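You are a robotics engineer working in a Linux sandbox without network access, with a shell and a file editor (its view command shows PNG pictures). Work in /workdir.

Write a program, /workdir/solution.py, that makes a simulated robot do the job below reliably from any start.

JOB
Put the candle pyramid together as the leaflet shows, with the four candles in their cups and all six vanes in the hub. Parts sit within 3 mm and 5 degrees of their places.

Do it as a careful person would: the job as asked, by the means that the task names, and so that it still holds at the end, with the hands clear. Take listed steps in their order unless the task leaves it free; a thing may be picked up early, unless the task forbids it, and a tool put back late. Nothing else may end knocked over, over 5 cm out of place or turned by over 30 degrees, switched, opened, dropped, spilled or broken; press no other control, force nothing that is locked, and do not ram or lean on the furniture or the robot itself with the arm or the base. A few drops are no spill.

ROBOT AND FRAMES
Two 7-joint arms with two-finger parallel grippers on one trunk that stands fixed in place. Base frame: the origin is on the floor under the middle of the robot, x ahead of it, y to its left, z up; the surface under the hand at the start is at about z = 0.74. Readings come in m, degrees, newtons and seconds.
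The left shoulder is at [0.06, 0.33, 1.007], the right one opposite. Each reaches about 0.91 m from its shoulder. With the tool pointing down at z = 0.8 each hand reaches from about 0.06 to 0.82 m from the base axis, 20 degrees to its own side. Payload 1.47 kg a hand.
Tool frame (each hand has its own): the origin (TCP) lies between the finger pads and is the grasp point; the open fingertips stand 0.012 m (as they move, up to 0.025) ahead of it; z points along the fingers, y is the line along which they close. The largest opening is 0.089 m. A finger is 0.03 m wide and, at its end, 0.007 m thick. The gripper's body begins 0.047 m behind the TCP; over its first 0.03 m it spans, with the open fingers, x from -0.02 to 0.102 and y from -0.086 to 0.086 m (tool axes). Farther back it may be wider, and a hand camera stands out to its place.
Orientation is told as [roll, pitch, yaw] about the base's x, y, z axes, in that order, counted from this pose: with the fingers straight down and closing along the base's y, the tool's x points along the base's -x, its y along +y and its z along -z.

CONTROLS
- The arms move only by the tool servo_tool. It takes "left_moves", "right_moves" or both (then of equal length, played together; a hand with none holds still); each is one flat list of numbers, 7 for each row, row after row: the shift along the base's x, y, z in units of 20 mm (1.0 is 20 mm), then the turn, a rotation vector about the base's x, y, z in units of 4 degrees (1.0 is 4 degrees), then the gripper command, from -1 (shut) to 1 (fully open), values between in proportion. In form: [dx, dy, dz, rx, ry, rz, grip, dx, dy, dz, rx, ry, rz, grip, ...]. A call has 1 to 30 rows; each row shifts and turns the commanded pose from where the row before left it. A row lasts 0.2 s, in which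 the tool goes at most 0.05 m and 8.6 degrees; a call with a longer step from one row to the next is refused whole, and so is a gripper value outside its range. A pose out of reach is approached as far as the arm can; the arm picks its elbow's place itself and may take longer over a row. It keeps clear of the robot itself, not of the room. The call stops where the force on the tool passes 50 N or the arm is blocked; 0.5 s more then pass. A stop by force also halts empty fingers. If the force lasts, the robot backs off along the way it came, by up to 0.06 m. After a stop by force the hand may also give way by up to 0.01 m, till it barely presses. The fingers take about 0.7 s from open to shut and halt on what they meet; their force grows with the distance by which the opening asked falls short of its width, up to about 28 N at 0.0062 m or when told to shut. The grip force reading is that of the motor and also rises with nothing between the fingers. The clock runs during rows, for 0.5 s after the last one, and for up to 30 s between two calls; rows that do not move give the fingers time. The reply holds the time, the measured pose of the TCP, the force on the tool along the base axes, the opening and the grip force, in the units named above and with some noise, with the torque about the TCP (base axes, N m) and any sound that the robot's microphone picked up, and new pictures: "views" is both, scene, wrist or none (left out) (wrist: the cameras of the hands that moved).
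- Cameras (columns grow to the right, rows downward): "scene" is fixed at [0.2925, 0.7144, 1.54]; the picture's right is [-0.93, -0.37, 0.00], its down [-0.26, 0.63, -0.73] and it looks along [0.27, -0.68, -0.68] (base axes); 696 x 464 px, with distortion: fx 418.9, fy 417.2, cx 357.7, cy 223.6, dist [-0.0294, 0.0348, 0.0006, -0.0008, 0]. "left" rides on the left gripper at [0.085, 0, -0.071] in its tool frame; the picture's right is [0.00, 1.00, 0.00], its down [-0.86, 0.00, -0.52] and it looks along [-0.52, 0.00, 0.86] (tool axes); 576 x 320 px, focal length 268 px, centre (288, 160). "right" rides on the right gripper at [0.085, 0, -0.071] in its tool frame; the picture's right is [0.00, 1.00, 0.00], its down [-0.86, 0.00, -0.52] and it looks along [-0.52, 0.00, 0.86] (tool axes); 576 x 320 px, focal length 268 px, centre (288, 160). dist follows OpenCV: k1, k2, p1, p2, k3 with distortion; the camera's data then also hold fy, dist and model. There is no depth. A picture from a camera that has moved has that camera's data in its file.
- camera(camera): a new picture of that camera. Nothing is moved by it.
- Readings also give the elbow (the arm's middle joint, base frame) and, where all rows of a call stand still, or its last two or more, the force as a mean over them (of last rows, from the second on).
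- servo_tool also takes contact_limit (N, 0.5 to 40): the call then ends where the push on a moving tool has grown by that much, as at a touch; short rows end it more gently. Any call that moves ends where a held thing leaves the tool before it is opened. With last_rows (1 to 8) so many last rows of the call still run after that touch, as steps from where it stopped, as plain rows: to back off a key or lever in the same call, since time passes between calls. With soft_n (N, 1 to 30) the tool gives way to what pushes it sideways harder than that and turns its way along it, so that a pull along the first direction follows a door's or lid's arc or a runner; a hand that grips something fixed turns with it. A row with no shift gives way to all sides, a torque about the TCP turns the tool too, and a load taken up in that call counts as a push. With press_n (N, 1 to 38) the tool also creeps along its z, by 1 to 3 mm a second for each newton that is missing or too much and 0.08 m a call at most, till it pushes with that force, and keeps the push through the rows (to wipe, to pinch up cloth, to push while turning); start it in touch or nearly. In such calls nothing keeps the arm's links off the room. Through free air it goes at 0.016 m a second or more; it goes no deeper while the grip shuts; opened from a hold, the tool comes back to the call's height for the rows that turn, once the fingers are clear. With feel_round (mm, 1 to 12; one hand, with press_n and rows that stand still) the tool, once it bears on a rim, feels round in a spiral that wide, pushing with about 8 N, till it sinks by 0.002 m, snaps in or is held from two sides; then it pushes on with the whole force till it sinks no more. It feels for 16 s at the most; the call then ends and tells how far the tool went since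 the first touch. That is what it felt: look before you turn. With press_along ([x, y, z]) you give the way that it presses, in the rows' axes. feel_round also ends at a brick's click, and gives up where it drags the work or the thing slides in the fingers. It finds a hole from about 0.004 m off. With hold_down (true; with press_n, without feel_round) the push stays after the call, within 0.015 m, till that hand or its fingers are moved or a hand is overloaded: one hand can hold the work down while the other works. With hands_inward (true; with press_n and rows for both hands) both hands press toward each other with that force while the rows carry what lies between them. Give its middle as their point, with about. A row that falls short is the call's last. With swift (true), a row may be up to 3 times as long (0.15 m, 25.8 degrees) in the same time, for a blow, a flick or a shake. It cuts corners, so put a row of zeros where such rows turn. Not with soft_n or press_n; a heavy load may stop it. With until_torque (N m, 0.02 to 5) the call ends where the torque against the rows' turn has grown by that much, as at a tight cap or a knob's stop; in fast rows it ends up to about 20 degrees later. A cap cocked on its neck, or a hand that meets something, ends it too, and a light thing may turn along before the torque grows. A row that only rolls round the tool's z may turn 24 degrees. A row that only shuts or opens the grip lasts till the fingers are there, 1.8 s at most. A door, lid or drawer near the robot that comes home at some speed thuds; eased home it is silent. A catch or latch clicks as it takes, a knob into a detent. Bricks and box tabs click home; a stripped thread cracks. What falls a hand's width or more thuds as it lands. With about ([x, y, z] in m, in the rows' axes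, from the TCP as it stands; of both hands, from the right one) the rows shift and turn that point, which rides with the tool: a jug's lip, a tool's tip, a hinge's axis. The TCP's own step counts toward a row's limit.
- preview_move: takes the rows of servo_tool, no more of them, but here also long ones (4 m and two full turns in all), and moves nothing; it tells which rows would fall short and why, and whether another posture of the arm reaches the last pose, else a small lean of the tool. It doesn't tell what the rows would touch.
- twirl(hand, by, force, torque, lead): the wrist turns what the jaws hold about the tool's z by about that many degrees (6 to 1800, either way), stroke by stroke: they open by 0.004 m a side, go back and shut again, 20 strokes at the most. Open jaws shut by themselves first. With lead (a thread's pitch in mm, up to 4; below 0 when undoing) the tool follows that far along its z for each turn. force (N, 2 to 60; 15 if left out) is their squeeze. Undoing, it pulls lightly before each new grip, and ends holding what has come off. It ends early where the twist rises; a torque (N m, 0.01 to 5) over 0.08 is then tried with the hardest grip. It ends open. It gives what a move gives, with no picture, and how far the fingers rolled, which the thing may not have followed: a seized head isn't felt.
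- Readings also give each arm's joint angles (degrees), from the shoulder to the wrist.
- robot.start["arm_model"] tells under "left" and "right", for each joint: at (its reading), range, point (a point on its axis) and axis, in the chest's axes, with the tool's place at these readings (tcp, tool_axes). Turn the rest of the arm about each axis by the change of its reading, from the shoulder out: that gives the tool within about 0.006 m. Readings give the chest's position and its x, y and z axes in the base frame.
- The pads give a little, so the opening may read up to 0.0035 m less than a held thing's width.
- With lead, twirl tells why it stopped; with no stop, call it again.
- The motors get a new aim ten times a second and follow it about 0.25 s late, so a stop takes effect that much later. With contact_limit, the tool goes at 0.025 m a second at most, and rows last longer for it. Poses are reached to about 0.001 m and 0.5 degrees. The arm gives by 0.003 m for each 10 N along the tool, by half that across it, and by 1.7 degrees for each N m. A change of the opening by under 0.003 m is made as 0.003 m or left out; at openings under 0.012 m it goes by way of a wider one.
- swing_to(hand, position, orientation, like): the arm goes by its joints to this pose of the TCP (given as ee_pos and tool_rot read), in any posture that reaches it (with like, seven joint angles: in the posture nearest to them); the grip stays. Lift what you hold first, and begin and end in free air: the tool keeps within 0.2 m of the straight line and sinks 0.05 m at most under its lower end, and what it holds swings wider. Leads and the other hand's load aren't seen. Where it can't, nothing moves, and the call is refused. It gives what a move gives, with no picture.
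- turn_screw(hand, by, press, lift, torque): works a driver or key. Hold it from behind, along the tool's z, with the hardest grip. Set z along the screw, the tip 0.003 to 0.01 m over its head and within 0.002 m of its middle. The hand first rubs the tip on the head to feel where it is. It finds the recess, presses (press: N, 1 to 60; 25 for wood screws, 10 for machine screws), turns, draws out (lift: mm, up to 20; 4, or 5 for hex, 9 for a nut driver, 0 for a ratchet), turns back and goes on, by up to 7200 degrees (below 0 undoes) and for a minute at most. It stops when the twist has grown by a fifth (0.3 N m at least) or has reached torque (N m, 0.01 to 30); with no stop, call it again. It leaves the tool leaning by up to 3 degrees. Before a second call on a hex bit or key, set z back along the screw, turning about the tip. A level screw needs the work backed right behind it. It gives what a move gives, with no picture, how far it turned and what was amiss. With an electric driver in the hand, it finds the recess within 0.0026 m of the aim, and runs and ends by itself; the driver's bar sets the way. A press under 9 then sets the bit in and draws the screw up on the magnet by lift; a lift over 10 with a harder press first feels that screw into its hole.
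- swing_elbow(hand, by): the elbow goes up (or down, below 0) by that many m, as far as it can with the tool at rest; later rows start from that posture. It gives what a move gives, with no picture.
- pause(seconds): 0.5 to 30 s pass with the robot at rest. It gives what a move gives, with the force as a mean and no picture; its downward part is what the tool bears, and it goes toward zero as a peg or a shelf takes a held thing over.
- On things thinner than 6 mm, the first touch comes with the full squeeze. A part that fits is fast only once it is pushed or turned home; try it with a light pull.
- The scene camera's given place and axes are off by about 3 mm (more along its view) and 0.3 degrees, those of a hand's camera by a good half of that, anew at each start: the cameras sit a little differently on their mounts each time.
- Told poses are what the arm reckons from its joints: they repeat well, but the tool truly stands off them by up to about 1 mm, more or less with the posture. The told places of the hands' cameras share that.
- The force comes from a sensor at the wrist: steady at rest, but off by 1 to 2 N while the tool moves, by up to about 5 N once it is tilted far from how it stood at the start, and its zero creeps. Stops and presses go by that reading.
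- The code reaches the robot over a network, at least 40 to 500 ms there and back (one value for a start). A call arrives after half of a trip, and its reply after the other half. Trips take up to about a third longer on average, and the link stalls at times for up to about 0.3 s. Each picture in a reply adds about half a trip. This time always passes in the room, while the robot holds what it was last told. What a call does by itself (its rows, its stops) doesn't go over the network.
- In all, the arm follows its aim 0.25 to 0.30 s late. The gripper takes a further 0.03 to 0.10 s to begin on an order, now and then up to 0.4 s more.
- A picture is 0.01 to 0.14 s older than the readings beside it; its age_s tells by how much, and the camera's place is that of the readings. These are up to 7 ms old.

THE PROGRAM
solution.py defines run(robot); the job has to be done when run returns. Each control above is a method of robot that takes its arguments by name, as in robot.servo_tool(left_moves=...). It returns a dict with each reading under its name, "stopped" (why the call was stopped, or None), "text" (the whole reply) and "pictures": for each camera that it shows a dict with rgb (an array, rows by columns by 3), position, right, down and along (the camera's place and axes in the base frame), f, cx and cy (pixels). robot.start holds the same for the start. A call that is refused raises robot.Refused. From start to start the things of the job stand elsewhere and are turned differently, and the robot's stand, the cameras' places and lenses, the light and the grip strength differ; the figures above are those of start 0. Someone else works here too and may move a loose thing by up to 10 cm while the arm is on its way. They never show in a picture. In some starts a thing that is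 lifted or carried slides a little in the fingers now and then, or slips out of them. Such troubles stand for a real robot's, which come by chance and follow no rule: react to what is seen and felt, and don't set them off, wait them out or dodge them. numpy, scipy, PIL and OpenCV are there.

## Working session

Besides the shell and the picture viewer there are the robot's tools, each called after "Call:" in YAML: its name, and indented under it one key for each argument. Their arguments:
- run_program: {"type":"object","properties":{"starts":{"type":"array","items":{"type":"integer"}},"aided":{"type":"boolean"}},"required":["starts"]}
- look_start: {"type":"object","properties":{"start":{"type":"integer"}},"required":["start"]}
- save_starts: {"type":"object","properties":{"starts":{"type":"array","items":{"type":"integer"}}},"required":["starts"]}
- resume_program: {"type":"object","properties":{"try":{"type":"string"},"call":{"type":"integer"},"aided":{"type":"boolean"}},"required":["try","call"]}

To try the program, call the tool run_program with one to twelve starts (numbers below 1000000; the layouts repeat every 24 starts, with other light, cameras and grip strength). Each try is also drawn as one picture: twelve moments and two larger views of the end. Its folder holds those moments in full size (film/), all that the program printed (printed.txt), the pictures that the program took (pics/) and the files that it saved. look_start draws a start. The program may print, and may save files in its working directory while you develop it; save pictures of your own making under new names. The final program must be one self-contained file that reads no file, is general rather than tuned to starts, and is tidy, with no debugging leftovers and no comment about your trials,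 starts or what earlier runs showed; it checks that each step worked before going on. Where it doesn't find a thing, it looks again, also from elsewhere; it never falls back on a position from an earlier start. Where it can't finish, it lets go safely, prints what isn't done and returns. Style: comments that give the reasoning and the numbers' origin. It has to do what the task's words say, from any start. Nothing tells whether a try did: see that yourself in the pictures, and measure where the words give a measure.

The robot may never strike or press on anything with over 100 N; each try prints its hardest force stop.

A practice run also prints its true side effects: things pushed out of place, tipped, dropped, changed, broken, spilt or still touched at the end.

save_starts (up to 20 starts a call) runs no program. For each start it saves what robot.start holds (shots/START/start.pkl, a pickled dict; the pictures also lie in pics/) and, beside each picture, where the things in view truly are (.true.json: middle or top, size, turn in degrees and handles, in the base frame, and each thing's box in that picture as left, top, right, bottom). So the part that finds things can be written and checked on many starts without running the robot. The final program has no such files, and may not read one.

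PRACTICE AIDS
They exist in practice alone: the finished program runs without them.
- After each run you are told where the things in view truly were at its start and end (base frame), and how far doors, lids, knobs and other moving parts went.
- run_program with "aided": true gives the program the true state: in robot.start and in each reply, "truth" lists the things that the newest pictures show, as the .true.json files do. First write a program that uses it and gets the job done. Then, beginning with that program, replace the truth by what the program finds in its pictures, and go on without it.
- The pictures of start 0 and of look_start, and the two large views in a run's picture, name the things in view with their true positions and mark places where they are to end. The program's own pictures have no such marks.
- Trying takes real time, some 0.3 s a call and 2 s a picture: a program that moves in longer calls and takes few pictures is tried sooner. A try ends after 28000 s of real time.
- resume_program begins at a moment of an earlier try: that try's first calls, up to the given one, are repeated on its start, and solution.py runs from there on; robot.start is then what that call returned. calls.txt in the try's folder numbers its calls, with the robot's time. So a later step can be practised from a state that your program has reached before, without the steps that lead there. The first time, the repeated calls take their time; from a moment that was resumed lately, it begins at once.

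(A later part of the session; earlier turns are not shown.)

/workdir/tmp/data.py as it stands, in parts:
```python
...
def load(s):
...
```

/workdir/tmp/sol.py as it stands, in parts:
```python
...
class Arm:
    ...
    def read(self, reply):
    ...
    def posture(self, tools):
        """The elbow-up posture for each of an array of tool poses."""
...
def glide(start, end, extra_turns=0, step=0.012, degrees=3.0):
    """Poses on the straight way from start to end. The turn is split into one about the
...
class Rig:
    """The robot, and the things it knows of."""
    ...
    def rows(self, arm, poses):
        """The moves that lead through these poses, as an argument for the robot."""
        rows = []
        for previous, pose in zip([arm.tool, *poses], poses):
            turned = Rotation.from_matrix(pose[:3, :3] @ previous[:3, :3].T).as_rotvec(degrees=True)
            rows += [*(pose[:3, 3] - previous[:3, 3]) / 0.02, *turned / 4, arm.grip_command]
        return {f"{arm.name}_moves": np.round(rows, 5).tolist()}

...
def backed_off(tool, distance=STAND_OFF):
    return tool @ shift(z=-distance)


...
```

```bash
cd /workdir && cat src/f_plan.py
```

```text
# ---------------------------------------------------------------------------
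# Planning: which hand takes a part, how, and which seat it goes to.
# ---------------------------------------------------------------------------

# The leaflet's steps in their order: what carries the part, its poses there, how far it slides in.
BAR_SEAT = SOCKET_TOP + PILLAR_LENGTH - 2 * PILLAR_TENON
SHAFT_OVER_BAR = BASE_TOP + SHAFT_LENGTH - BAR_SEAT
STEPS = {
    "turntable": ("base", [shift(z=BASE_TOP * MM)], BEARING_TOP - BASE_TOP),
    "tree": ("turntable", [shift(z=COLLAR_TOP * MM)], SHAFT_LENGTH - COLLAR_TOP),
    "pillar": ("base", [frame(np.r_[at, SOCKET_TOP - PILLAR_TENON] * MM) for at in SOCKETS], PILLAR_TENON),
    "bar": ("base", [shift(z=BAR_SEAT * MM)], SHAFT_OVER_BAR),
    "candle": ("base", [frame(np.r_[at, BASE_TOP] * MM) for at in CUPS], CUP_TOP - BASE_TOP),
    # The bar guides the shaft's top, and is much easier to see than the shaft itself.
    "hub": ("bar", [shift(z=(SHAFT_OVER_BAR - HUB_BORE) * MM)], HUB_BORE),
    "vane": ("hub", [turn("z", angle) @ shift(SLOT_RADIUS * MM, 0, HUB_TOP * MM) for angle in range(0, 360, 60)],
             VANE_TENON)}
STAND_OFF = 0.06  # the fingers come and go along this straight way
HOVER = 0.025  # a part is brought this far over its seat's mouth, and lifted as far clear of a holder
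LIFT = 0.022 + HOVER  # the turntable stands deepest in its holder


def free_seats(rig, kind):
    carrier, poses, depth = STEPS[kind]
    taken = [part.seat.local for part in rig.all_of(kind) if part.seat]
    return [Seat(rig.one(carrier), pose, depth * MM) for pose in poses if all(gap(pose, other) > 0.01 for other in taken)]


@functools.lru_cache(maxsize=None)
def spins(kind):
    """The turns about its z that make no difference to a part in its seat or in the fingers."""
    return np.array([turn("z", angle) for angle in range(0, 360, {"vane": 360, "bar": 180}.get(kind, 15))])


@functools.lru_cache(maxsize=None)
def symmetries(kind):
    """Pillars and the bar are also the same upside down."""
    middle = frame(SHAPES[kind].middle)
    flipped = middle @ turn("x", 180) @ inverse(middle) @ spins(kind)
    return np.concatenate([spins(kind), flipped]) if kind in ("pillar", "bar") else spins(kind)


@dataclass(eq=False)
class Grip:
    tool: np.ndarray  # the tool's pose in the part's frame
    width: float  # of the part between the pads
    opening: float  # of the fingers as they come to it
    release: float  # and as they leave it in its seat; None if it can't be seated with this grip
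    price: float
    rough: bool = False  # the pads don't lie flat on it, so it may turn as they close

    def spun(self, spin):
        return replace(self, tool=spin @ self.tool)

    def clears(self, shape):
        """Whether the open hand stays off the part itself."""
        hand = hand_spheres(round(self.opening, 3))
        return np.all(shape.distance(carry(self.tool, hand[:, :3]), np.full(len(hand), 0.06)) > hand[:, 3] + 0.002)


def grip_at(tips, lean, width, spare, release, price, within=np.eye(4)):
    """A grip that closes along y of the frame `within`, with the middle of the fingertips
    at `tips` (x and z, mm) and the fingers leaning from straight down towards +x."""
    tool = shift(tips[0] * MM, 0, tips[1] * MM) @ turn("y", -lean) @ TOOL_DOWN @ shift(z=-fingertip(width * MM))
    return Grip(within @ tool, width * MM, (width + spare) * MM, release and (width + release) * MM, price)


def corner_offsets(lean):
    """How far a corner of the 30 mm wide fingertip lies beside and under its middle."""
    return 15 * abs(np.cos(np.radians(lean))), 15 * abs(np.sin(np.radians(lean)))


def round_grips(low, width, lying_height, leans=range(-45, 61, 15)):
    """Grips on a round part that reach down to z = low. The more the fingers lean, the farther
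    past the axis they go, except for a part that lies on the mat: there they stop short of it."""
    for lean in leans:
        beside, under = corner_offsets(lean)
        past = np.sign(lean) * (abs(lean) / 3 - 15 + beside)
        # Fingers that lean forwards hide the part's foot from their own camera.
        yield grip_at((past, low + under), lean, width, 22, 18, (max(lean, 0) / 60) ** 2 + (lean / 90) ** 2)
    for lean in (-60, 45, 60, 75, 90):
        beside, under = corner_offsets(lean)
        yield grip_at((np.sign(lean) * (lying_height - 2 - beside), low + under), lean, width, 22, 18, 3.0)


def bar_grips():
    """Beside the middle hole, where the shaft comes through."""
    for x, lean in itertools.product((-40, 40), range(-45, 61, 15)):
        yield grip_at((x, 2.5 + corner_offsets(lean)[1]), lean, 23.6, 22, 18, (lean / 40) ** 2)


def vane_grips():
    """A vane goes into the hub held by its block. One that lies on its side
    is taken by the blade and passed to the other hand."""
    for side, lean in itertools.product((1, -1), range(-45, 46, 15)):
        facing, under = turn("z", 90 - 90 * side), corner_offsets(lean)[1]
        # The fingers must fit between the blade's root and the blocks of the next vanes.
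        for outward in (0.5, 2.5):
            yield grip_at((side * outward + 0.12 * lean, 3 + under), lean, 12, 16, 4, (lean / 35) ** 2, facing)
        for edge, x, depth in itertools.product((90, -90), (60, 78), (-4, 2)):
            across = BLADE @ shift(x * MM) @ turn("x", edge) @ facing
            yield grip_at((0, under - depth), lean, 2, 13, None, 0.3 - depth / 10 + (lean / 45) ** 2, across)


@functools.lru_cache(maxsize=None)
def grips(kind):
    # The heights leave the pads on the widest stretch near each part's top. The
    # tree is held from the side, because the shaft comes up through its tip.
    found = {"turntable": round_grips(178, 6, 9), "tree": round_grips(36.5, 32, 14, (-60, -45, -35, 50, 60, 70)),
             "pillar": round_grips(116, 18, 9), "candle": round_grips(38, 14, 7), "hub": round_grips(26, 19.6, 14),
             "bar": bar_grips(), "vane": vane_grips()}[kind]
    return [grip for grip in found if grip.clears(SHAPES[kind])]


def rough_grips(rig, part, count=60000):
    """Grips found by trial for a part that lies awkwardly. The fingers come from above and stay
    off the mat; their pads meet the part at two opposite spots, well inside their edges."""
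    if tilt(part.pose) < 10 and over_mat(part) > 0.003:
        return []  # a part that is taken askew jams in its holder
    random = np.random.default_rng(0)
    points, normals = carry(part.pose, part.shape.surface[0]), part.shape.surface[1] @ part.pose[:3, :3].T
    chosen = random.choice(len(points), count)
    y = unit(normals[chosen] + random.normal(0, 0.2, (count, 3))) * random.choice((-1, 1), (count, 1))
    z = unit(y * y[:, 2:] - UP)
    lean = np.radians(random.uniform(-60, 60, (count, 1)))
    z = np.cos(lean) * z + np.sin(lean) * np.cross(y, z)
    tips = np.tile(np.eye(4), (count, 1, 1))
    tips[:, :3, :3] = np.stack([np.cross(y, z), y, z], axis=2)
    tips[:, :3, 3] = points[chosen] + tips[:, :3, 0] * random.uniform(-0.013, 0.013, (count, 1)) + z * 0.012
    tips = tips[np.abs(y[:, 2]) < 0.7]
    tips = tips[np.min([arm.posture(tips @ shift(z=-0.025)).strain for arm in rig.arms], axis=0) < 1][:4000]

    def between_pads(pose, inset):
        local = carry(inverse(pose), points)
        return local[(np.abs(local[:, 0]) < 0.015 - inset) & (local[:, 2] < -inset) & (local[:, 2] > inset - 0.04)]

    found = []
    for pose in tips:
        across = between_pads(pose, 0)[:, 1]
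        corners = list(itertools.product((-0.015, 0.015), (across.min() - 0.013, across.max() + 0.013), [0]))
        pose = shift(z=max(0, TABLE + 0.0012 - carry(pose, corners)[:, 2].min())) @ pose
        inner, outer = between_pads(pose, 0.0015), between_pads(pose, -0.0015)
        if len(inner) < 20:
            continue
        low, high = inner[:, 1].min(), inner[:, 1].max()
        sides = inner[inner[:, 1] < low + 0.001][:, ::2], inner[inner[:, 1] > high - 0.001][:, ::2]
        askew = cdist(*sides).min() / (high - low + 0.002)
        if askew < 0.3 and np.ptp(outer[:, 1]) - 0.003 < high - low < 0.06:
            width = np.ceil((high - low) / 0.003) * 0.003  # few sizes, so that many are checked at once
            tool = inverse(part.pose) @ pose @ shift(y=(low + high) / 2, z=-fingertip(width))
            price = 2 + 5 * askew + 4 / np.sqrt(min(map(len, sides)))
            found.append(Grip(tool, width, width + 0.011, None, price, rough=True))
    return [grip for grip in found if grip.clears(part.shape)]


def station_costs(rig, arm, part, poses, choices, lift, releasing=False):
    """What it costs to take or leave the part at each pose (columns) with each grip (rows),
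    coming straight along the fingers and lifting straight up, the other arm at rest."""
    prices = np.zeros((len(choices), len(poses)))
    tools = poses[None] @ np.array([grip.tool for grip in choices]).reshape(-1, 1, 4, 4)
    shut = np.array([grip.width for grip in choices])
    wide = np.array([grip.release if releasing else grip.opening for grip in choices])
    stages = [(tools, wide), (tools, shut)]
    stages += [(tools @ shift(z=-STAND_OFF * share), wide) for share in (1, 0.6, 0.3)]
    stages += [(shift(z=lift * share) @ tools, shut) for share in (1, 0.6, 0.3)]
    for stage, openings in stages:
        for opening in set(openings):
            open_ones = np.isfinite(prices) & (openings == opening)[:, None]
            if open_ones.any():
                price = rig.cost(arm, stage[open_ones], opening, ignore=[part],
                                 other_tool=(rig.other(arm).rest, FULL_OPENING))
                prices[open_ones] = np.maximum(prices[open_ones], price)
    return prices + 3 * rig.times_failed(arm, tools)


def seat_costs(rig, arm, part, seats, choices):
    """Costs by grip, seat and spin."""
    poses = np.concatenate([seat.pose @ spins(part.kind) for seat in seats])
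    prices = station_costs(rig, arm, part, poses, choices, seats[0].depth + HOVER, releasing=True)
    return prices.reshape(len(choices), len(seats), -1)


def ranked(prices):
    """The indices of the finite prices, the cheapest first."""
    order = np.argsort(prices, axis=None, kind="stable")[:np.isfinite(prices).sum()]
    return list(zip(*np.unravel_index(order, prices.shape)))


def hands_apart(first, second):
    """The spare room between two open hands on one part, the second also on its way in."""
    a, b = hand_spheres(round(first.opening, 3)), hand_spheres(round(second.opening, 3))
    need = (a[:, 3] + a[:, 4])[:, None] + b[:, 3] + b[:, 4]
    return min((cdist(carry(first.tool @ shift(z=-out), a[:, :3]), carry(second.tool @ shift(z=-back), b[:, :3]))
                - need).min() for out, back in ((0, 0), (0, 0.025), (0.025, 0)))


def meetings(rig, part, giver, first, second):
    """Poses of the part at which one hand can pass it to the other, the best first.
    They are low and away from the pyramid, so that a part that slips does no harm."""
    taker, base = rig.other(giver), rig.one("base").pose[:2, 3]
    spots = np.array(list(itertools.product((0.3, 0.38, 0.46, 0.54), np.arange(-0.24, 0.25, 0.08), (0.92, 1.0, 1.1))))
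    spots = spots[np.linalg.norm(spots[:, :2] - base, axis=1) > 0.17]
    turns = Rotation.random(300, random_state=0).as_matrix()
    poses = np.tile(np.eye(4), (len(spots) * len(turns), 1, 1))
    poses[:, :3, 3], poses[:, :3, :3] = np.repeat(spots, len(turns), axis=0), np.tile(turns, (len(spots), 1, 1))
    poses = poses @ frame(-part.shape.middle)
    pairs = ((giver, first), (taker, second))
    for arm, grip in pairs:  # the fingers point down or level, never back at their own shoulder
        along = (poses @ grip.tool)[:, :3, 2]
        poses = poses[(along[:, 2] < 0.1) & (along[:, 1] * arm.side < 0.3) & (along[:, 0] > -0.4)]
    prices = 4 * (poses[:, 2, 3] - 0.9)
    for arm, grip in pairs:
        for back in (0, STAND_OFF):
            strain = arm.posture(poses @ grip.tool @ shift(z=-back)).strain
            prices += np.where(strain < 0.85, strain ** 2, np.inf)
    wanted = min(0.015, hands_apart(first, second) - 0.001)
    for (index,) in ranked(prices)[:100]:
        pose = poses[index]
        if all(rig.room(arm, np.array([pose @ grip.tool, pose @ grip.tool @ shift(z=-STAND_OFF)]), grip.opening,
                        ignore=[part], other_tool=(pose @ theirs.tool, theirs.opening)).min() > wanted
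               for (arm, grip), (_, theirs) in (pairs, pairs[::-1])):
            yield pose


def mat_poses(rig, part):
    """Poses in which the part would lie firmly on a free spot of the mat, away from its edges."""
    poses = np.array([shift(x, y, TABLE) @ turn("z", angle) @ frame(-carry(rest, part.shape.middle) * (1, 1, 0)) @ rest
                      for x in np.arange(max(0.32, rig.mat[0][0] + 0.08), 0.7, 0.07) for y in np.arange(-0.4, 0.41, 0.08)
                      for rest in FIRM.get(part.kind, [FLAT]) for angle in range(0, 360, 30)])
    points = np.array([carry(pose, part_spheres(part.kind)) for pose in poses])
    spare = np.full(points.shape[:2], np.inf)
    for other in rig.parts:
        if other is not part:
            local = carry(inverse(other.pose), points.reshape(-1, 3))
            spare = np.minimum(spare, other.shape.distance(local, np.full(len(local), 0.03)).reshape(spare.shape))
    return poses[spare.min(axis=1) > 0.025]


@dataclass
class Plan:
    price: float
    part: Part
    arm: Arm
    grip: Grip
    second: Grip = None  # the other hand's grip, if the part is passed on
    stop: np.ndarray = None  # its pose on the mat, if it is first laid down somewhere handier


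class Planner:
    """Ways to bring a part to one of the free seats for its kind."""
    PASSING, LAYING_DOWN = 2.5, 4.0  # the prices of these detours

    def __init__(self, rig, part, seats):
        """Without seats, every grip that a part can be seated with is taken to work."""
        self.rig, self.kind = rig, part.kind
        finals = [grip for grip in grips(part.kind) if grip.release]
        self.placing = {arm: dict(zip(finals, seat_costs(rig, arm, part, seats, finals).min(axis=(1, 2))
                                      if seats else np.zeros(len(finals)))) for arm in rig.arms}

    def takes(self, part, pose, rough=False):
        """(price, arm, grip, turn) for each way of taking the part up from this pose, the best first."""
        choices, turns = (rough_grips(self.rig, part), [np.eye(4)]) if rough else (grips(self.kind), symmetries(self.kind))
        found = []
        for arm in self.rig.arms:
            prices = station_costs(self.rig, arm, part, pose @ turns, choices, LIFT)
            found += [(prices[g, t] + choices[g].price, arm, choices[g], turns[t]) for g, t in ranked(prices)]
        return sorted(found, key=lambda take: take[0])

    def direct(self, part, takes):
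        return [Plan(price + self.placing[arm].get(grip, np.inf), part, arm, grip.spun(spin))
                for price, arm, grip, spin in takes]

    def passed(self, part, takes, under):
        """The best plan with a handover that costs less than `under`, in a list."""
        options = []
        for price, arm, grip, spin in takes[:60]:
            seconds = sorted(((cost + second.price, second) for second, cost in self.placing[self.rig.other(arm)].items()),
                             key=lambda pair: pair[0])
            options += [Plan(price + cost + self.PASSING, part, arm, grip.spun(spin), second.spun(other_spin))
                        for cost, second in seconds[:12] if price + cost + self.PASSING < under
                        for other_spin in spins(self.kind)[::1 + len(spins(self.kind)) // 8]]
        roomy = (plan for plan in sorted(options, key=lambda plan: plan.price)[:3000]
                 if hands_apart(plan.grip, plan.second) > 0.003)
        workable = (plan for plan in itertools.islice(roomy, 25)
                    if next(meetings(self.rig, part, plan.arm, plan.grip, plan.second), None) is not None)
        return list(itertools.islice(workable, 1))

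    def from_pose(self, part, pose, under=np.inf):
        """The takes at this pose, and the plans that need no stop on the mat."""
        takes = self.takes(part, pose)
        found = self.direct(part, takes)
        return takes, found + self.passed(part, takes, min([under] + [plan.price for plan in found]))

    def laid_down(self, part, takes, under):
        """A plan with a stop on the mat that costs less than `under`, in a list."""
        poses = mat_poses(self.rig, part)
        random, found = np.random.default_rng(len(self.rig.failures)), []
        for price, arm, grip, spin in takes[:18:6]:
            putting = station_costs(self.rig, arm, part, shift(z=0.002) @ poses, [grip], LIFT)[0] + price + self.LAYING_DOWN
            # The easiest spots are much alike, so chance spreads the ones that are tried.
            for (index,) in ranked(putting + random.uniform(0, 3, len(poses)))[:12]:
                if putting[index] < under:
                    onward = self.from_pose(part, poses[index], under - putting[index])[1]
                    total = putting[index] + min((plan.price for plan in onward), default=np.inf)
                    if total < under:
                        under, found = total, [Plan(total, part, arm, grip.spun(spin), stop=poses[index])]
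        return found

    def plans(self, parts):
        """The best few plans for any of these parts. Detours are looked at when nothing is easy."""
        found, takes = [], {}

        def cheapest():
            return min((plan.price for plan in found), default=np.inf)

        for part in parts:
            takes[part], more = self.from_pose(part, part.pose, cheapest())
            found += more
        for part in parts:
            if cheapest() > 7:
                rough = self.takes(part, part.pose, rough=True)
                ways = sorted(takes[part] + rough, key=lambda take: take[0])
                found += self.passed(part, rough, cheapest())
                found += self.laid_down(part, ways, cheapest())
        return sorted((plan for plan in found if plan.price < np.inf), key=lambda plan: plan.price)[:12]


def early_move(rig, part):
    """A plan that lays a part somewhere handier, if the finished pyramid would stand in its way."""
    planner, pyramid = Planner(rig, part, []), Part("pyramid", rig.one("base").pose)

    def ways():
        found = planner.takes(part, part.pose)
        if not found or found[0][0] > 5:
            found = sorted(found + planner.takes(part, part.pose, rough=True), key=lambda take: take[0])
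        return found

    now = ways()
    rig.parts.append(pyramid)
    later = ways()
    hindered = now and (not later or later[0][0] > now[0][0] + 3)
    found = planner.laid_down(part, now, np.inf) if hindered else []
    rig.parts.remove(pyramid)
    return found
```

```bash
cd /workdir && sed -n 160,186p runs/027_start16/log.txt | cut -c1-220; echo; sed -n 155,178p runs/027_start22/log.txt | cut -c1-220; echo; sed -n 808,816p runs/027_start19/log.txt | cut -c1-220; sed -n 1046,1056p runs/027_start19/log.txt | cut -c1-220
```

```text
      try vane 1 0.94 0.93 0.79 [0.816 0.414 0.752] 12 80
      try vane 2 0.64 0.58 0.60 [0.813 0.429 0.754] 11 100
      try vane 3 0.63 0.24 0.35 [0.817 0.423 0.748] -168 17
   found vane 1.71 [0.817 0.414 0.753]
         rows left 19 err [-0.3, 0.6, 1.0, 0.2, 0.2, -0.3] F [ 0.1 -0.4  0.1] w 27.9   t 92.3
take vane left price 5.8 grip [-4.2, 0.0, 31.0, 178.5, 0.0, 23.5] w 12  stop
    fit 1 views [13] offs []
       vane      sup 0.77 n 264 fill 0.99 d [-1.6, -0.2, -0.3, 0.1, 0.0, 0.1] 
         rows left 5 err [0.7, -0.5, 0.2, -0.4, 0.0, 0.2] F [ 0.3 -0.5  0.2] w 27.9   t 96.2
         rows left 12 err [0.0, 0.2, -0.7, 0.0, 0.0, 0.0] F [ 0.2 -0.6 -0.2] w 27.9   t 99.4
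         rows left 3 err [0.0, 0.0, -0.2, 0.0, 0.0, 0.0] F [ 0.4 -0.5 -0.1] w 12.1   t 101.1
         rows left 9 err [-0.3, -0.5, 0.2, 0.0, 0.0, 0.0] F [ 0.1 -0.4 -0.3] w 12.1   t 103.8
   weight vane 0.20 True
    fit 2 views [14] offs []
       vane      sup 0.78 n 272 fill 0.90 d [-0.2, 0.5, 0.3, -0.1, 0.8, 0.0] 
         rows left 25 err [-0.3, 0.5, -0.1, 0.1, -0.1, 0.0] F [ 0.1 -0.5  0.4] w 12.1   t 112.4
         rows left 14 err [0.2, 0.4, 0.2, 0.0, 0.1, 0.1] F [ 0.1 -0.3  0.6] w 12.1   t 116.1
         rows left 10 err [-0.2, -0.2, 0.0, 0.0, 0.0, 0.0] F [-0.1 -0.5  0.3] w 12.1   t 119.0
         rows left 4 err [-0.1, -0.1, -0.3, 0.0, 0.0, 0.0] F [ 0.1 -0.3  0.2] w 12.1   t 120.6
         rows left 3 err [0.0, 0.0, 0.0, 0.0, 0.0, 0.0] F [ 0.  -0.5  0.2] w 27.9   t 122.3
         rows left 11 err [-0.1, 0.1, 0.5, 0.0, 0.0, 0.0] F [ 0.  -0.5  0.5] w 27.9   t 125.3
    fit 3 views [15] offs []
       vane      sup 0.21 n 278 fill 0.56 d [1.2, 1.6, -0.1, 0.9, -1.4, -2.1] 
TROUBLE the vane has rolled over where it was laid down
CHECKPOINT 2 seated 0 t 125.3 cpu 24
         rows left 14 err [-0.1, 0.6, -0.5, 0.1, 0.0, -0.2] F [-0.1  0.   0.1] w 27.9   t 129.6
         rows right 3 err [0.0, 0.0, 0.0, 0.0, 0.0, 0.0] F [ 0.  -0.3 -0.2] w 88.7   t 131.1

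      try vane 4 0.68 0.75 0.39 [0.692 0.429 0.752] -80 121
   found vane 1.75 [0.691 0.433 0.753]
         rows left 19 err [0.0, 0.0, 0.5, 0.1, 0.2, -0.3] F [-0.1 -0.1 -0.4] w 28.1   t 91.3
take vane left price 5.8 grip [-4.2, 0.0, 31.0, 178.5, 0.0, 23.5] w 12  stop
    fit 1 views [13] offs []
       vane      sup 0.72 n 267 fill 0.99 d [0.6, 0.4, -0.3, 0.1, 0.0, -0.2] T [0.2, 0.3, -1.2] tilt 3.4/3.0
         rows left 6 err [0.5, -0.3, 0.7, -0.2, 0.0, 0.2] F [ 0.1  0.3 -0.4] w 28.1   t 95.5
         rows left 12 err [-0.6, 0.1, -0.7, 0.0, 0.0, 0.0] F [-0.3 -0.1  0.1] w 28.1   t 98.7
         rows left 3 err [-0.3, 0.1, 0.1, 0.0, 0.0, 0.0] F [-0.1  0.   0. ] w 12.2   t 100.5
         rows left 9 err [-0.2, 0.4, -0.1, 0.0, 0.0, 0.0] F [-0.1  0.1 -0.6] w 12.2   t 103.1
   weight vane 0.00 True
    fit 2 views [14] offs []
       vane      sup 0.78 n 271 fill 0.92 d [-0.7, 0.1, 0.9, 0.5, 0.5, 0.0] T [-0.4, 0.8, -1.5] tilt 3.0/3.0
         rows left 19 err [-1.4, -0.6, -0.2, 0.4, -0.1, 0.0] F [ 0.  -0.3 -0.6] w 12.2   t 110.2
         rows left 14 err [0.6, 0.1, 0.9, -0.1, 0.0, 0.0] F [-0.1  0.  -0.5] w 12.2 ELB [ 36.  78. -13.]  t 113.8
         rows left 10 err [-0.3, 0.2, -0.9, 0.1, 0.0, 0.0] F [ 0.   0.  -0.1] w 12.2 ELB [ 38.  82. -14.]  t 116.6
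         rows left 4 err [-0.2, 0.1, 0.0, 0.0, 0.0, 0.0] F [-0.2  0.1 -0.3] w 12.2 ELB [ 38.  81. -15.]  t 118.2
         rows left 3 err [0.2, 0.2, 0.1, -0.2, 0.1, 0.1] F [ 0.1  0.  -0.3] w 28.1 ELB [ 38.  81. -14.]  t 119.8
         rows left 11 err [0.4, -0.9, 0.0, 0.0, 0.0, 0.0] F [-0.2 -0.2 -0.4] w 28.1 ELB [ 30.  70. -10.]  t 122.8
    fit 3 views [15] offs []
       vane      sup 0.19 n 280 fill 0.45 d [1.0, 0.2, -0.2, 0.1, -2.2, 1.2] T [-11.0, -2.8, -5.6] tilt 32.3/80.0
TROUBLE the vane has rolled over where it was laid down
CHECKPOINT 2 seated 0 t 122.8 cpu 23
         rows left 22 err [-0.9, -0.5, -0.7, -0.1, -0.2, 0.3] F [-0.2 -0.3 -0.3] w 28.1 ELB [ 73. -68. -13.]  t 128.8

    fit 87 views [159, 160] offs [[-0.3, -0.0, 0.1]]
       vane      sup 0.73 n 486 fill 0.93 d [-0.3, 0.0, 0.9, -0.5, -1.0, 0.1] T [-0.1, 0.7, -0.2] tilt 70.1/70.0
         rows right 6 err [-0.1, 0.6, 0.7, 0.1, 0.1, 0.3] F [ 0.6  0.1 -0.2] w 27.6   t 997.0
         rows right 12 err [0.1, -0.3, 0.6, 0.0, -0.1, 0.0] F [ 0.4  0.  -0.1] w 27.6   t 1000.1
         rows right 3 err [0.0, -0.1, -0.1, -0.4, -0.3, 0.1] F [0.3 0.  0.1] w 12.0   t 1001.9
         rows left 3 err [0.0, 0.0, 0.0, 0.0, 0.0, 0.1] F [-0.9 -0.3  0.3] w 14.8   t 1003.3
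         rows left 11 err [0.2, -0.3, 51.5, 0.0, 0.0, 0.0] F [-1.  -0.3  0.4] w 14.8   t 1004.6
TROUBLE the left arm didn't get where it was sent (it fell short)
CHECKPOINT 17 seated 13 t 1004.6 cpu 95
         rows left 22 err [-0.3, -0.6, 1.2, -0.2, 0.1, -0.3] F [-0.9  0.   0.3] w 2.3   t 1328.8
         rows right 19 err [0.1, -0.3, -0.5, 0.4, -0.1, 0.0] F [ 0.3 -0.4 -0.2] w 27.9   t 1333.5
    fit 116 views [203, 204] offs [[-0.4, 0.3, 0.4]]
       vane      sup 0.81 n 435 fill 0.95 d [0.0, 0.1, 1.8, 0.2, -1.4, -0.1] 
         rows right 6 err [0.4, 0.2, 0.1, 0.1, -0.1, 0.1] F [ 0.2 -0.4 -0.4] w 27.9   t 1336.0
         rows right 12 err [-0.1, 0.2, -0.4, 0.0, 0.0, 0.0] F [ 0.3 -0.2 -0.3] w 27.9   t 1339.1
         rows right 3 err [0.0, 0.0, -0.2, 0.0, 0.0, 0.0] F [ 0.3 -0.1 -0.2] w 12.0   t 1340.8
         rows left 3 err [0.0, 0.0, 0.0, 0.0, 0.0, 0.0] F [-0.9 -0.2  0.2] w 14.8   t 1342.3
         rows left 11 err [-0.3, 0.7, 39.4, 0.0, 0.0, 0.1] F [-1.1 -0.2  0.2] w 14.8   t 1343.8
TROUBLE the left arm didn't get where it was sent (it fell short)
CHECKPOINT 21 seated 15 t 1343.8 cpu 118
```

```bash
cd /workdir && cat src/e_motion.py
```

```text
# ---------------------------------------------------------------------------
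# The arms: what they can reach, what they would touch, and moving them.
# ---------------------------------------------------------------------------

# Link measures, read from robot.start["arm_model"].
UPPER_ARM, FOREARM, FOREARM_BEND = 0.2977, 0.3512, np.radians(12.75)
WRIST_OFFSET, WRIST_TO_TCP = 0.076, 0.2468
# Near its end stop (175) the last joint makes the arm throw its elbow about.
ROLL_LIMIT = 155
MOST_ROWS = 30  # in one call
TOOL_DOWN = turn("x", 180)  # fingers down, camera towards +x
READING_ZERO = np.diag([-1.0, 1.0, -1.0])  # the tool's axes where its angles read zero


class Trouble(Exception):
    """A step didn't work out; the caller tries it another way or gives up."""


@dataclass
class Posture:
    strain: np.ndarray  # 0 for an easy posture, over 1 where it can't be reached
    roll: np.ndarray  # angle of the last joint
    elbow: np.ndarray
    wrist: np.ndarray


class Arm:
    def __init__(self, name, start):
        self.name = name
        self.side = 1 if name == "left" else -1
        chest = frame(start["chest position"], np.array(start["chest axes"]).T)
        self.shoulder = carry(chest, start["arm_model"][name]["point"][0])
        self.mount = np.eye(4)  # from the camera's told pose to its true one
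        self.grip_command = 1.0
        self.held = None  # the part in the fingers ...
        self.hold = None  # ... its pose in the tool's frame ...
        self.grip = None  # ... and the grip that it was taken with
        self.read(start)
        # It waits beside the mat, where the other arm never needs to go.
        self.rest = frame(self.shoulder + (0.25, 0.2 * self.side, 0.09)) @ turn("z", 40 * self.side) @ TOOL_DOWN

    def read(self, reply):
        angles = reply[f"{self.name}_tool_rot"]
        self.tool = frame(reply[f"{self.name}_ee_pos"],
                          Rotation.from_euler("xyz", angles, degrees=True).as_matrix() @ READING_ZERO)
        self.opening = reply[f"{self.name}_gripper_width"]
        self.force = np.array(reply[f"{self.name}_wrist_force"])
        self.joints = reply[f"{self.name}_joint angles"]
        self.elbow = np.array(reply[f"{self.name}_elbow"])
        if self.held:
            self.held.pose = self.tool @ self.hold

    @property
    def grip_now(self):
        """The grip as it has turned out."""
        return replace(self.grip, tool=inverse(self.hold))

    @property
    def outline(self):
        """What of the hand may stand in the other camera's way."""
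        return [(finger_shadow(round(self.opening, 3)), self.tool), (HAND_BODY, self.tool)]

    def posture(self, tools):
        """The elbow-up posture for each of an array of tool poses."""
        def across(v, axis):
            return unit(v - np.sum(v * axis, axis=-1, keepdims=True) * axis)

        tool_x, tool_z = tools[:, :3, 0], tools[:, :3, 2]
        flange = tools[:, :3, 3] - WRIST_TO_TCP * tool_z
        offset = across(flange - self.shoulder, tool_z)
        # The wrist's sideways offset lies in the plane of forearm and tool, so iterate.
        for _ in range(12):
            wrist = flange - WRIST_OFFSET * offset
            span = np.linalg.norm(wrist - self.shoulder, axis=1, keepdims=True)
            line = (wrist - self.shoulder) / span
            along = np.clip((UPPER_ARM ** 2 - FOREARM ** 2 + span ** 2) / (2 * span), -UPPER_ARM, UPPER_ARM)
            above = across(UP, line)
            elbow = self.shoulder + along * line + np.sqrt(UPPER_ARM ** 2 - along ** 2) * above
            link = unit(wrist - elbow)
            axis = np.cos(FOREARM_BEND) * link + np.sin(FOREARM_BEND) * np.cross(np.cross(above, line), link)
            previous, offset = offset, unit(offset + across(axis, tool_z))
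        roll = np.degrees(np.arctan2(np.sum(np.cross(offset, tool_x) * tool_z, axis=1),
                                     np.sum(offset * tool_x, axis=1)))
        bend = angle_between(axis, tool_z)
        out, from_other = (np.hypot(*(wrist - self.shoulder * (1, side, 1))[:, :2].T) for side in (1, -1))
        strain = np.max([(span[:, 0] - 0.56) / (UPPER_ARM + FOREARM - 0.006 - 0.56),  # stretched out
                         (0.22 - out) / 0.08,  # folded over the shoulder
                         (0.33 - from_other) / 0.08,  # up against the other arm's shoulder
                         (np.abs(roll) - 110) / (ROLL_LIMIT - 110),
                         (35 - bend) / 20, (bend - 120) / 30,  # the wrist straight or doubled up
                         (offset[:, 2] * -1 - 0.5) / 0.3,  # the wrist flipped over
                         angle_between(previous, offset) / 1.0,
                         np.zeros(len(tools))], axis=0)
        return Posture(strain, roll, elbow, wrist)

    def spheres(self, tools, opening):
        """Centres of the spheres that fill hand and arm for each pose, their radii and room."""
        hand, posture = hand_spheres(round(opening, 3)), self.posture(tools)
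        centres = np.einsum("nij,kj->nki", tools[:, :3, :3], hand[:, :3]) + tools[:, None, :3, 3]
        flange = tools[:, :3, 3] - WRIST_TO_TCP * tools[:, :3, 2]
        links = [flange] + [posture.wrist + share * (posture.elbow - posture.wrist) for share in np.linspace(0, 1, 6)]
        links += [(posture.elbow + self.shoulder) / 2]
        radii = [0.048, 0.07] + [0.06] * 6
        return (np.concatenate([centres, np.stack(links, axis=1)], axis=1),
                np.r_[hand[:, 3], radii], np.r_[hand[:, 4], [0.015] * len(links)])


@functools.lru_cache(maxsize=None)
def part_spheres(kind):
    """Small spheres over a part's surface, for checking where it is carried."""
    shape = SHAPES[kind]
    points = np.vstack([shape.corners, shape.surface[0]])
    return points[np.unique(np.round(points / 0.014), axis=0, return_index=True)[1]]


def glide(start, end, extra_turns=0, step=0.012, degrees=3.0):
    """Poses on the straight way from start to end. The turn is split into one about the
    vertical and a tip, so that what is upright at both ends stays upright."""
    x, y, z, w = Rotation.from_matrix(end[:3, :3] @ start[:3, :3].T).as_quat(canonical=True)
    about_vertical = np.degrees(2 * np.arctan2(z, w))
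    tip = as_step(turn("z", -about_vertical) @ frame(axes=end[:3, :3] @ start[:3, :3].T))[3:]
    about_vertical += 360 * extra_turns
    count = int(max(gap(start, end) / step, np.hypot(about_vertical, np.degrees(np.linalg.norm(tip))) / degrees)) + 1
    shares = np.arange(1, count + 1)[:, None] / count
    poses = np.tile(np.eye(4), (count, 1, 1))
    poses[:, :3, 3] = start[:3, 3] + shares * (end[:3, 3] - start[:3, 3])
    turns = Rotation.from_rotvec(shares * UP * about_vertical, degrees=True) * Rotation.from_rotvec(shares * tip)
    poses[:, :3, :3] = turns.as_matrix() @ start[:3, :3]
    return poses


def paced(poses, speed):
    """One pose for each row of a move along these poses, at up to `speed` (m a row), easing in and out."""
    poses = np.array(poses)
    turns = Rotation.from_matrix(poses[:, :3, :3])
    moves = np.c_[np.diff(poses[:, :3, 3], axis=0) / speed,
                  (turns[1:] * turns[:-1].inv()).as_rotvec(degrees=True) / 7]  # a row may turn 8.6 degrees
    steps = np.linalg.norm(moves.reshape(-1, 2, 3), axis=2).max(axis=1)
    # The arm cuts corners, so a right angle is given one more row on either side.
    corners = np.r_[0, angle_between(moves[1:], moves[:-1]) / 90 * (np.minimum(steps[1:], steps[:-1]) > 0.01), 0]
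    progress = np.r_[0, np.cumsum(steps + corners[1:] + corners[:-1] + 1e-6)]
    count = int(np.ceil(progress[-1])) + 2
    pace = np.minimum(np.minimum(np.arange(count) + 1, count - np.arange(count) - 0.5) / 2.2, 1)
    marks = np.minimum(np.cumsum(pace) / pace.sum(), 1) * progress[-1]
    return [frame([np.interp(mark, progress, poses[:, k, 3]) for k in range(3)], axes)
            for mark, axes in zip(marks, Slerp(progress, turns)(marks).as_matrix())] + [poses[-1]]


class Router:
    """Ways through free air for one arm, from where it is to a goal. A way is a list of poses."""

    def __init__(self, rig, arm, goal, opening):
        self.arm, self.ends = arm, np.array([arm.tool, goal])
        self.room = functools.partial(rig.room, arm, opening=opening, loaded=bool(arm.held))
        self.random = np.random.default_rng(len(rig.failures))
        # Near its ends a way may be as tight or as stretched as they are themselves.
        self.strain_allowed = max(1.0, arm.posture(self.ends).strain.max() + 0.03)
        self.end_room = np.minimum(self.room(self.ends), 0.012) - 0.002

    def free_count(self, poses):
        """How many of these poses the arm can go through, one after the other."""
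        along = self.arm.posture(poses)
        easy = (along.strain < self.strain_allowed) & (np.abs(np.diff(along.roll, prepend=along.roll[0])) < 40)
        poses = poses[:np.cumprod(easy).sum()]
        from_ends = cdist(poses[:, :3, 3], self.ends[:, :3, 3])
        wanted = np.minimum((self.end_room + 0.15 * np.maximum(from_ends - 0.02, 0)).min(axis=1), 0.02)
        return np.cumprod(self.room(poses) >= wanted).sum() if len(poses) else 0

    def direct(self, a, b):
        """The straight way after a up to b if it is free, turning whichever way round the wrist can."""
        for way in (np.concatenate([[a], glide(a, b, extra_turns)]) for extra_turns in (0, 1, -1)):
            if self.arm.posture(way).strain.max() < self.strain_allowed and self.free_count(way) == len(way):
                return list(way[1:])
        return None

    def random_aim(self):
        """A pose somewhere between the ends and the resting place, tilted as one of the ends is."""
        places = np.vstack([self.ends[:, :3, 3], self.arm.rest[:3, 3]])
        aim = turn("z", self.random.normal(0, self.random.choice((5, 30, 120)))) @ self.random.choice(self.ends)
        aim[:3, 3] = self.random.uniform(places.min(axis=0) - (0.05, 0.15, 0), places.max(axis=0) + (0.1, 0.15, 0.2))
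        return aim

    def shortened(self, way):
        """The way with its detours cut off."""
        for skip in np.unique(np.linspace(1, len(way) - 1, 12).astype(int))[::-1] if len(way) > 2 else []:
            cut = self.direct(way[0], way[skip]) if skip > 1 else way[1:2]
            if cut:
                return way[:1] + cut[:-1] + self.shortened(way[skip:])
        return way

    def search(self, a, b):
        """Grow free ways from both poses towards random aims, until a straight one joins two of them."""
        def nearest(ways, pose):
            differences = (np.array([way[-1] for way in ways]) - pose) * (0.08, 0.08, 0.08, 1)
            return ways[np.argmin(np.sum(differences ** 2, axis=(1, 2)))]

        trees = [[a]], [[b]]
        for side in (0, 1) * 200:
            aim = self.random_aim()
            way = nearest(trees[side], aim)
            onward = glide(way[-1], aim)[:20]
            count = self.free_count(np.concatenate([way[-1:], onward])) - 2
            trees[side].extend(way + list(onward[:steps]) for steps in range(count, 0, -3))
            if count > 0:
                way = way + list(onward[:count])
                back = nearest(trees[1 - side], way[-1])[::-1]
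                joint = self.direct(way[-1], back[0])
                if joint:
                    way = self.shortened(self.shortened(way + joint + back[1:])[::-1])
                    return way if side else way[::-1]
        return None

    def ways(self):
        """The shortest way, then some that lead past an easy pose in front of the shoulder."""
        def between(a, b):
            return self.direct(a, b) or self.search(a, b)

        way = between(*self.ends)
        if way:
            yield way
        for x, y, z in ((0.38, 0, 0.15), (0.36, -0.15, 0.22), (0.32, 0.15, 0.2)):
            via = frame(self.arm.shoulder + (x, y * self.arm.side, z)) @ TOOL_DOWN
            first = self.free_count(via[None]) and between(self.ends[0], via)
            second = first and between(via, self.ends[1])
            if second:
                yield first + second


class Rig:
    """The robot, and the things it knows of."""

    def __init__(self, robot):
        self.robot = robot
        self.arms = [Arm(name, robot.start) for name in ("right", "left")]
        self.parts = []
        self.mat = None  # its near right and far left corners
        self.room_made = False
        self.failures = []  # the arm and tool pose of each try at a part or a seat that came to nothing

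    def other(self, arm):
        return self.arms[1 - self.arms.index(arm)]

    def all_of(self, *kinds):
        return [part for part in self.parts if part.kind in kinds]

    def one(self, kind):
        return self.all_of(kind)[0]

    def blockers(self, *apart_from):
        return [(part.shape, part.pose) for part in self.parts if part not in apart_from]

    def times_failed(self, arm, tools):
        """For each of an array of tool poses, how often one much like it has come to nothing."""
        return sum((np.linalg.norm(tools[..., :3, 3] - pose[:3, 3], axis=-1) < 0.015)
                   & (np.sum(tools[..., :3, :3] * pose[:3, :3], axis=-2).min(axis=-1) > np.cos(np.radians(20)))
                   for failed, pose in self.failures if failed is arm)

    # --- What a pose would cost -------------------------------------------

    def room(self, arm, tools, opening, ignore=(), loaded=False, other_tool=None):
        """The least spare room (m) of hand and arm at each pose; below zero is too close.

        With `loaded`, the part in the hand counts too. The other arm is taken
        where it stands, or at `other_tool` (a pose and an opening).
        """
        centres, radii, keep = arm.spheres(tools, opening)
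        # Only the fingers go lower than the wooden holders, which are under 30 mm high.
        floor = TABLE + np.where(radii > 0.011, 0.028, 0.0)
        if loaded:
            points = carry(arm.hold, part_spheres(arm.held.kind))
            carried = np.einsum("nij,kj->nki", tools[:, :3, :3], points) + tools[:, None, :3, 3]
            centres = np.concatenate([centres, carried], axis=1)
            radii, keep = np.r_[radii, np.full(len(points), 0.004)], np.r_[keep, np.full(len(points), 0.002)]
            floor = np.r_[floor, np.full(len(points), TABLE)]
            ignore = (*ignore, arm.held)
        need = radii + keep
        spare = np.minimum((centres[..., 2] - floor - need).min(axis=1), 0.03)
        flat, within = centres.reshape(-1, 3), np.tile(need + 0.03, len(tools))
        for part in self.parts:
            if part not in ignore:
                distance = part.shape.distance(carry(inverse(part.pose), flat), within)
                spare = np.minimum(spare, (distance.reshape(len(tools), -1) - need).min(axis=1))
        other = self.other(arm)
        other_pose, other_opening = other_tool or (other.tool, other.opening)
        theirs, their_radii, their_keep = other.spheres(other_pose[None], other_opening)
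        apart = cdist(flat, theirs[0]) - (their_radii + their_keep)
        return np.minimum(spare, (apart.min(axis=1).reshape(len(tools), -1) - need).min(axis=1))

    def cost(self, arm, tools, opening, **surroundings):
        """A price for each pose: infinite where it is out of reach or too close to something.
        No grip turns out quite as planned, so the limits are a little wider once a part is held."""
        most_strain, least_room = (1.04, -1.5 * MM) if arm.held else (1.0, 0.0)
        strain = arm.posture(tools).strain
        price = np.full(len(tools), np.inf)
        fit = strain < most_strain
        if fit.any():
            spare = self.room(arm, tools[fit], opening, **surroundings)
            price[fit] = np.where(spare > least_room, 2 * strain[fit] ** 2 + 2 * np.exp(-spare / 0.005), np.inf)
        return price

    # --- Commands -----------------------------------------------------------

    def note(self, reply):
        """Take in a reply's readings. A part that has slipped out has to be found again."""
        for arm in self.arms:
            arm.read(reply)
        for arm in self.arms:
            # The thinnest thing held, a vane's blade, keeps the fingers 2 mm apart.
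            if arm.held and arm.opening < MM:
                part, arm.held = arm.held, None
                self.parts.remove(part)
                raise Trouble(f"the {part.kind} has slipped out of the {arm.name} hand")
        return reply

    def rows(self, arm, poses):
        """The moves that lead through these poses, as an argument for the robot."""
        rows = []
        for previous, pose in zip([arm.tool, *poses], poses):
            turned = Rotation.from_matrix(pose[:3, :3] @ previous[:3, :3].T).as_rotvec(degrees=True)
            rows += [*(pose[:3, 3] - previous[:3, 3]) / 0.02, *turned / 4, arm.grip_command]
        return {f"{arm.name}_moves": np.round(rows, 5).tolist()}

    def send(self, arm, poses, slack=0.006, **options):
        """Run through these poses, one row each. Returns why the robot stopped, if it did."""
        for first in range(0, len(poses), MOST_ROWS):
            batch = poses[first:first + MOST_ROWS]
            reply = self.robot.servo_tool(**self.rows(arm, batch), **options)
            sent(self, arm, batch, reply)  #D
            if self.note(reply)["stopped"] or gap(arm.tool, batch[-1]) > slack:
                return reply["stopped"] or "it fell short"
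        return None

    def move(self, arm, poses, slack=0.006):
        stopped = self.send(arm, poses, slack)
        if stopped:
            raise Trouble(f"the {arm.name} arm didn't get where it was sent ({stopped})")

    def straight(self, arm, goal, speed=0.012, slack=0.006):
        self.move(arm, paced([arm.tool, *glide(arm.tool, goal)], speed), slack)

    def feel(self, arm, offsets, limit=4.0):
        """Creep through these offsets from where the tool is, one row each, and tell whether a touch
        stopped it. The stop comes a row late and each millimetre adds 3 N, so rows are kept short."""
        return bool(self.send(arm, [frame(offset) @ arm.tool for offset in offsets], contact_limit=limit))

    def in_reach(self, arm, way):
        """Ask the robot, which knows its joints' ends and its own body."""
        poses = way[::-((len(way) - 1) // MOST_ROWS + 1)][::-1]
        text = self.robot.preview_move(**self.rows(arm, poses))["text"]
        if "fall short" in text: dbg("      preview:", len(way), text[:300])  #D
        return "fall short" not in text

    def lift_elbow(self, arm):
        """The elbow tends to sag sideways on a long move, where it wasn't planned for."""
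        if arm.elbow[2] < arm.posture(arm.tool[None]).elbow[0, 2] - 0.015:
            reply = self.robot.swing_elbow(hand=arm.name, by=0.2)
            sent(self, arm, [arm.tool], reply)  #D
            self.note(reply)

    def try_travel(self, arm, goal, opening=None, then=None):
        """Go to the goal if there is a free way, and the arm can go on from there to the
        pose `then`. An empty hand takes up this opening on the way.

        An arm that can't follow its rows strays from the free way, so the very rows of each call are
        previewed. A long way takes several calls; where the rest of it fails, another is looked for.
        """
        onward, ahead = [] if then is None else list(glide(goal, then, step=0.03)), []
        for _ in range(8):
            ways = itertools.chain([ahead] * bool(ahead), Router(self, arm, goal, opening or arm.opening).ways())
            choices = (paced([arm.tool, *way], 0.028 if arm.held else 0.04) for way in ways)
            rows = next((rows for rows in choices if self.in_reach(arm, rows + onward)
                         and (len(rows + onward) <= MOST_ROWS or self.in_reach(arm, rows[:MOST_ROWS]))), None)
            if rows is None:
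                break
            if opening:
                arm.grip_command = 2 * opening / FULL_OPENING - 1
            self.move(arm, rows[:MOST_ROWS])
            self.lift_elbow(arm)
            ahead = rows[MOST_ROWS:]
            if not ahead:
                return True
        dbg("      no route", arm.name, goal[:3, 3].round(3))  #D
        self.failures += [(arm, pose) for pose in onward[-1:]]
        return False

    def park(self, arm):
        """Take the arm to its resting place; the other goes first if it stands in the way."""
        def gets_there(arm):
            return gap(arm.tool, arm.rest) < 0.02 or self.try_travel(arm, arm.rest)

        if not (gets_there(arm) or gets_there(self.other(arm)) and gets_there(arm)):
            raise Trouble(f"no free way back for the {arm.name} arm")

    def set_opening(self, arm, opening):
        arm.grip_command = float(np.clip(2 * opening / FULL_OPENING - 1, -1, 1))
        self.send(arm, [arm.tool] * 3)

    def load_on(self, arm):
        """The downward force on the tool, as a mean."""
        self.note(self.robot.pause(seconds=0.8))
        return -arm.force[2]

    def unwind(self):
        """The arms may start with the last joint near its stop: swing each to an easy posture."""
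        for arm in self.arms:
            # A swing may sink by 0.05 m, and the leaflet reaches to 0.27 m over the mat.
            self.straight(arm, shift(z=max(0, TABLE + 0.38 - arm.tool[2, 3])) @ arm.tool, 0.03)
        for arm in sorted(self.arms, key=lambda arm: -arm.side * arm.tool[1, 3]):
            goal = shift(z=0.04) @ arm.rest
            angles = Rotation.from_matrix(goal[:3, :3] @ READING_ZERO).as_euler("xyz", degrees=True)
            self.note(self.robot.swing_to(hand=arm.name, position=goal[:3, 3].tolist(), orientation=angles.tolist(),
                                          like=[-40, -35, 0, 125, 0, 90, 0]))

    def snap(self, arm):
        reply = self.robot.camera(camera=arm.name)
        view = View(reply["pictures"][arm.name], arm.mount, arm.tool, arm.opening, self.other(arm).outline)
        seen(view, reply)  #D
        return view
```

```bash
cd /workdir && grep -n "FIRM\|RESTS\|FLAT\|RACKED" src/*.py | cut -c1-200; awk '$2>1003 && $2<1006' runs/027_start19/calls.txt | cut -c1-600; ls runs/027_start19 | grep -v "fit\|state"
```

```text
src/d_search.py:14:FLAT = lying(0, 0, 0)
src/d_search.py:16:RACKED = shift(z=HOLDER_TOP * MM) @ DROOP
src/d_search.py:17:FIRM = {"turntable": [lying(0, 27.5, 0.6), lying(0, 105.3, 58.5)],
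src/d_search.py:18:        "tree": [FLAT, lying(0, 102, 25.5)],
src/d_search.py:20:        "candle": [FLAT, lying(0, 90, 7)],
src/d_search.py:21:        "bar": [FLAT, lying(90, 0, 11.8)],
src/d_search.py:23:STANDING = {"turntable": [lying(0, 0, 6), FLAT], "pillar": [FLAT], "candle": [lying(0, 0, 6)],
src/d_search.py:25:RESTS = {kind: STANDING.get(kind, []) + FIRM.get(kind, [FLAT]) for kind in SHAPES}
src/d_search.py:28:         "rack": ("vane", [shift(-6 * MM, y * MM) @ RACKED for y in range(-130, 131, 52)])}
src/d_search.py:127:    shape, rest, random = SHAPES[kind], RESTS[kind][rest_index], np.random.default_rng(0)
src/d_search.py:170:        for index, rest in enumerate(RESTS[self.kind]):
src/d_search.py:223:        upright = tilt(RESTS[self.kind][index]) < 1
src/f_plan.py:231:                      for rest in FIRM.get(part.kind, [FLAT]) for angle in range(0, 360, 30)])
src/g_look.py:152:    racked = shift(*part.pose[:2, 3], TABLE) @ turn("z", heading(part.pose)) @ RACKED
575 1003.3 s servo_tool
576 1004.6 s servo_tool
577 1005.1 s preview_move
calls.txt
film
film.png
log.txt
pics
printed.txt
solution.py
```

```bash
cd /workdir && python3 - <<'E'
import glob,re
for f in sorted(glob.glob('runs/0[12]*_start*/log.txt')):
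    L=open(f).read().splitlines()
    for i,l in enumerate(L):
        if l.startswith('take vane') and l.rstrip().endswith('stop'):
            j=i+1
            while j<len(L) and not L[j].startswith(('take','CHECKPOINT')): j+=1
            fits=[x for x in L[i:j] if x.strip().startswith('vane      sup')]
            tr=[x for x in L[i:j] if 'TROUBLE' in x]
            print(f.split('/')[1],i+1,l.split(' w ')[1],fits[-1].strip()[10:18],fits[-1][fits[-1].find('] T'):] if '] T' in fits[-1] else '', tr[0][8:40] if tr else '')
E
```

```text
018_start23 49 15  stop sup 0.41 ] T [-9.9, -5.4, -22.9] tilt 33.6/3.0 
019_start20 191 12  stop sup 0.58  
020_start12 199 12  stop sup 0.75 ] T [-0.6, 0.5, -0.7] tilt 33.4/34.0 
020_start12 219 2  stop sup 0.81 ] T [-0.3, -0.8, -0.8] tilt 78.9/80.0 
020_start13 179 2  stop sup 0.82  
020_start17 1172 12  stop sup 0.16 ] T [-2.9, -9.1, -5.4] tilt 35.3/80.0 the vane has rolled over where i
020_start6 171 12  stop sup 0.18  the vane has rolled over where i
020_start6 907 12  stop sup 0.77 ] T [0.4, -0.4, -0.8] tilt 33.9/34.0 
020_start9 187 2  stop sup 0.78  
020_start9 1334 12  stop sup 0.69 ] T [-0.7, -0.4, -1.1] tilt 2.0/2.0 the vane has slipped out of the 
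021_start0 180 36  stop sup 0.84  
021_start10 774 12  stop sup 0.14 ] T [-8.8, 4.3, -5.6] tilt 34.5/80.0 the vane has rolled over where i
021_start10 911 36  stop sup 0.73 ] T [-1.9, 1.7, -0.7] tilt 79.7/80.0 
021_start13 164 2  stop sup 0.83  
021_start13 829 36  stop sup 0.80 ] T [0.7, -1.8, -0.8] tilt 79.4/80.0 
021_start17 732 12  stop sup 0.71 ] T [0.7, -0.6, -1.0] tilt 33.8/34.0 
021_start17 884 21  stop sup 0.78 ] T [-0.9, 0.8, -0.4] tilt 80.4/80.0 the left hand didn't get hold of
021_start17 934 21  stop sup 0.76 ] T [1.4, -1.0, -0.8] tilt 33.8/34.0 
021_start18 219 12  stop sup 0.13  the vane has rolled over where i
021_start18 1018 24  stop sup 0.15 ] T [-10.1, -4.5, -5.4] tilt 33.4/80.0 the vane has rolled over where i
021_start8 174 12  stop sup 0.12  the vane has rolled over where i
021_start8 944 12  stop sup 0.69 ] T [-0.2, -1.0, -0.4] tilt 33.9/34.0 
021_start8 1028 12  stop sup 0.09 ] T [-10.4, 2.2, -5.8] tilt 30.8/80.0 the vane has rolled over where i
022_start29 1136 12  stop sup 0.12 ] T [-9.5, 2.5, -5.4] tilt 35.4/80.0 the vane has rolled over where i
022_start31 173 12  stop sup 0.13  the vane has rolled over where i
022_start39 250 2  stop sup 0.79  
027_start16 165 12  stop sup 0.21  the vane has rolled over where i
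027_start19 173 2  stop sup 0.69  
027_start21 161 12  stop sup 0.78  
027_start21 938 12  stop sup 0.13 ] T [-7.5, 7.9, -5.5] tilt 33.7/80.0 the vane has rolled over where i
027_start22 158 12  stop sup 0.19 ] T [-11.0, -2.8, -5.6] tilt 32.3/80.0 the vane has rolled over where i
027_start22 849 12  stop sup 0.18 ] T [-10.1, -8.2, -5.7] tilt 34.6/80.0 the vane has rolled over where i
027_start22 1052 36  stop sup 0.82 ] T [-1.7, 0.4, -0.7] tilt 79.7/80.0 
027_start38 848 12  stop sup 0.81 ] T [-0.9, -2.9, -0.9] tilt 33.7/34.0 
```

```bash
cd /workdir && cat > dev/probe.py <<'E'
def run(robot):
    import pickle
    robot.start.setdefault('arm_model',ARM_MODEL)
    rig=Rig(robot); arm=rig.arms[1]
    for a in rig.arms:
        p=a.posture(np.array([a.tool,backed_off(a.tool)]))
        print(a.name,a.tool[:3,3].round(3),a.tool[:3,2].round(2),a.joints,a.elbow,p.elbow[0].round(3),p.wrist[0].round(3),p.strain.round(2))
    print(robot.preview_move(**rig.rows(arm,list(glide(arm.tool,backed_off(arm.tool)))))['text'][:700])
E
python3 - <<'E'
import pickle
m=pickle.load(open('/workdir/shots/19/start.pkl','rb'))['arm_model']
open('/workdir/dev/probe.py','a').write('\nARM_MODEL=%r\n'%m)
E
python3 build.py dev/probe.py
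```

```text
(no output)
```

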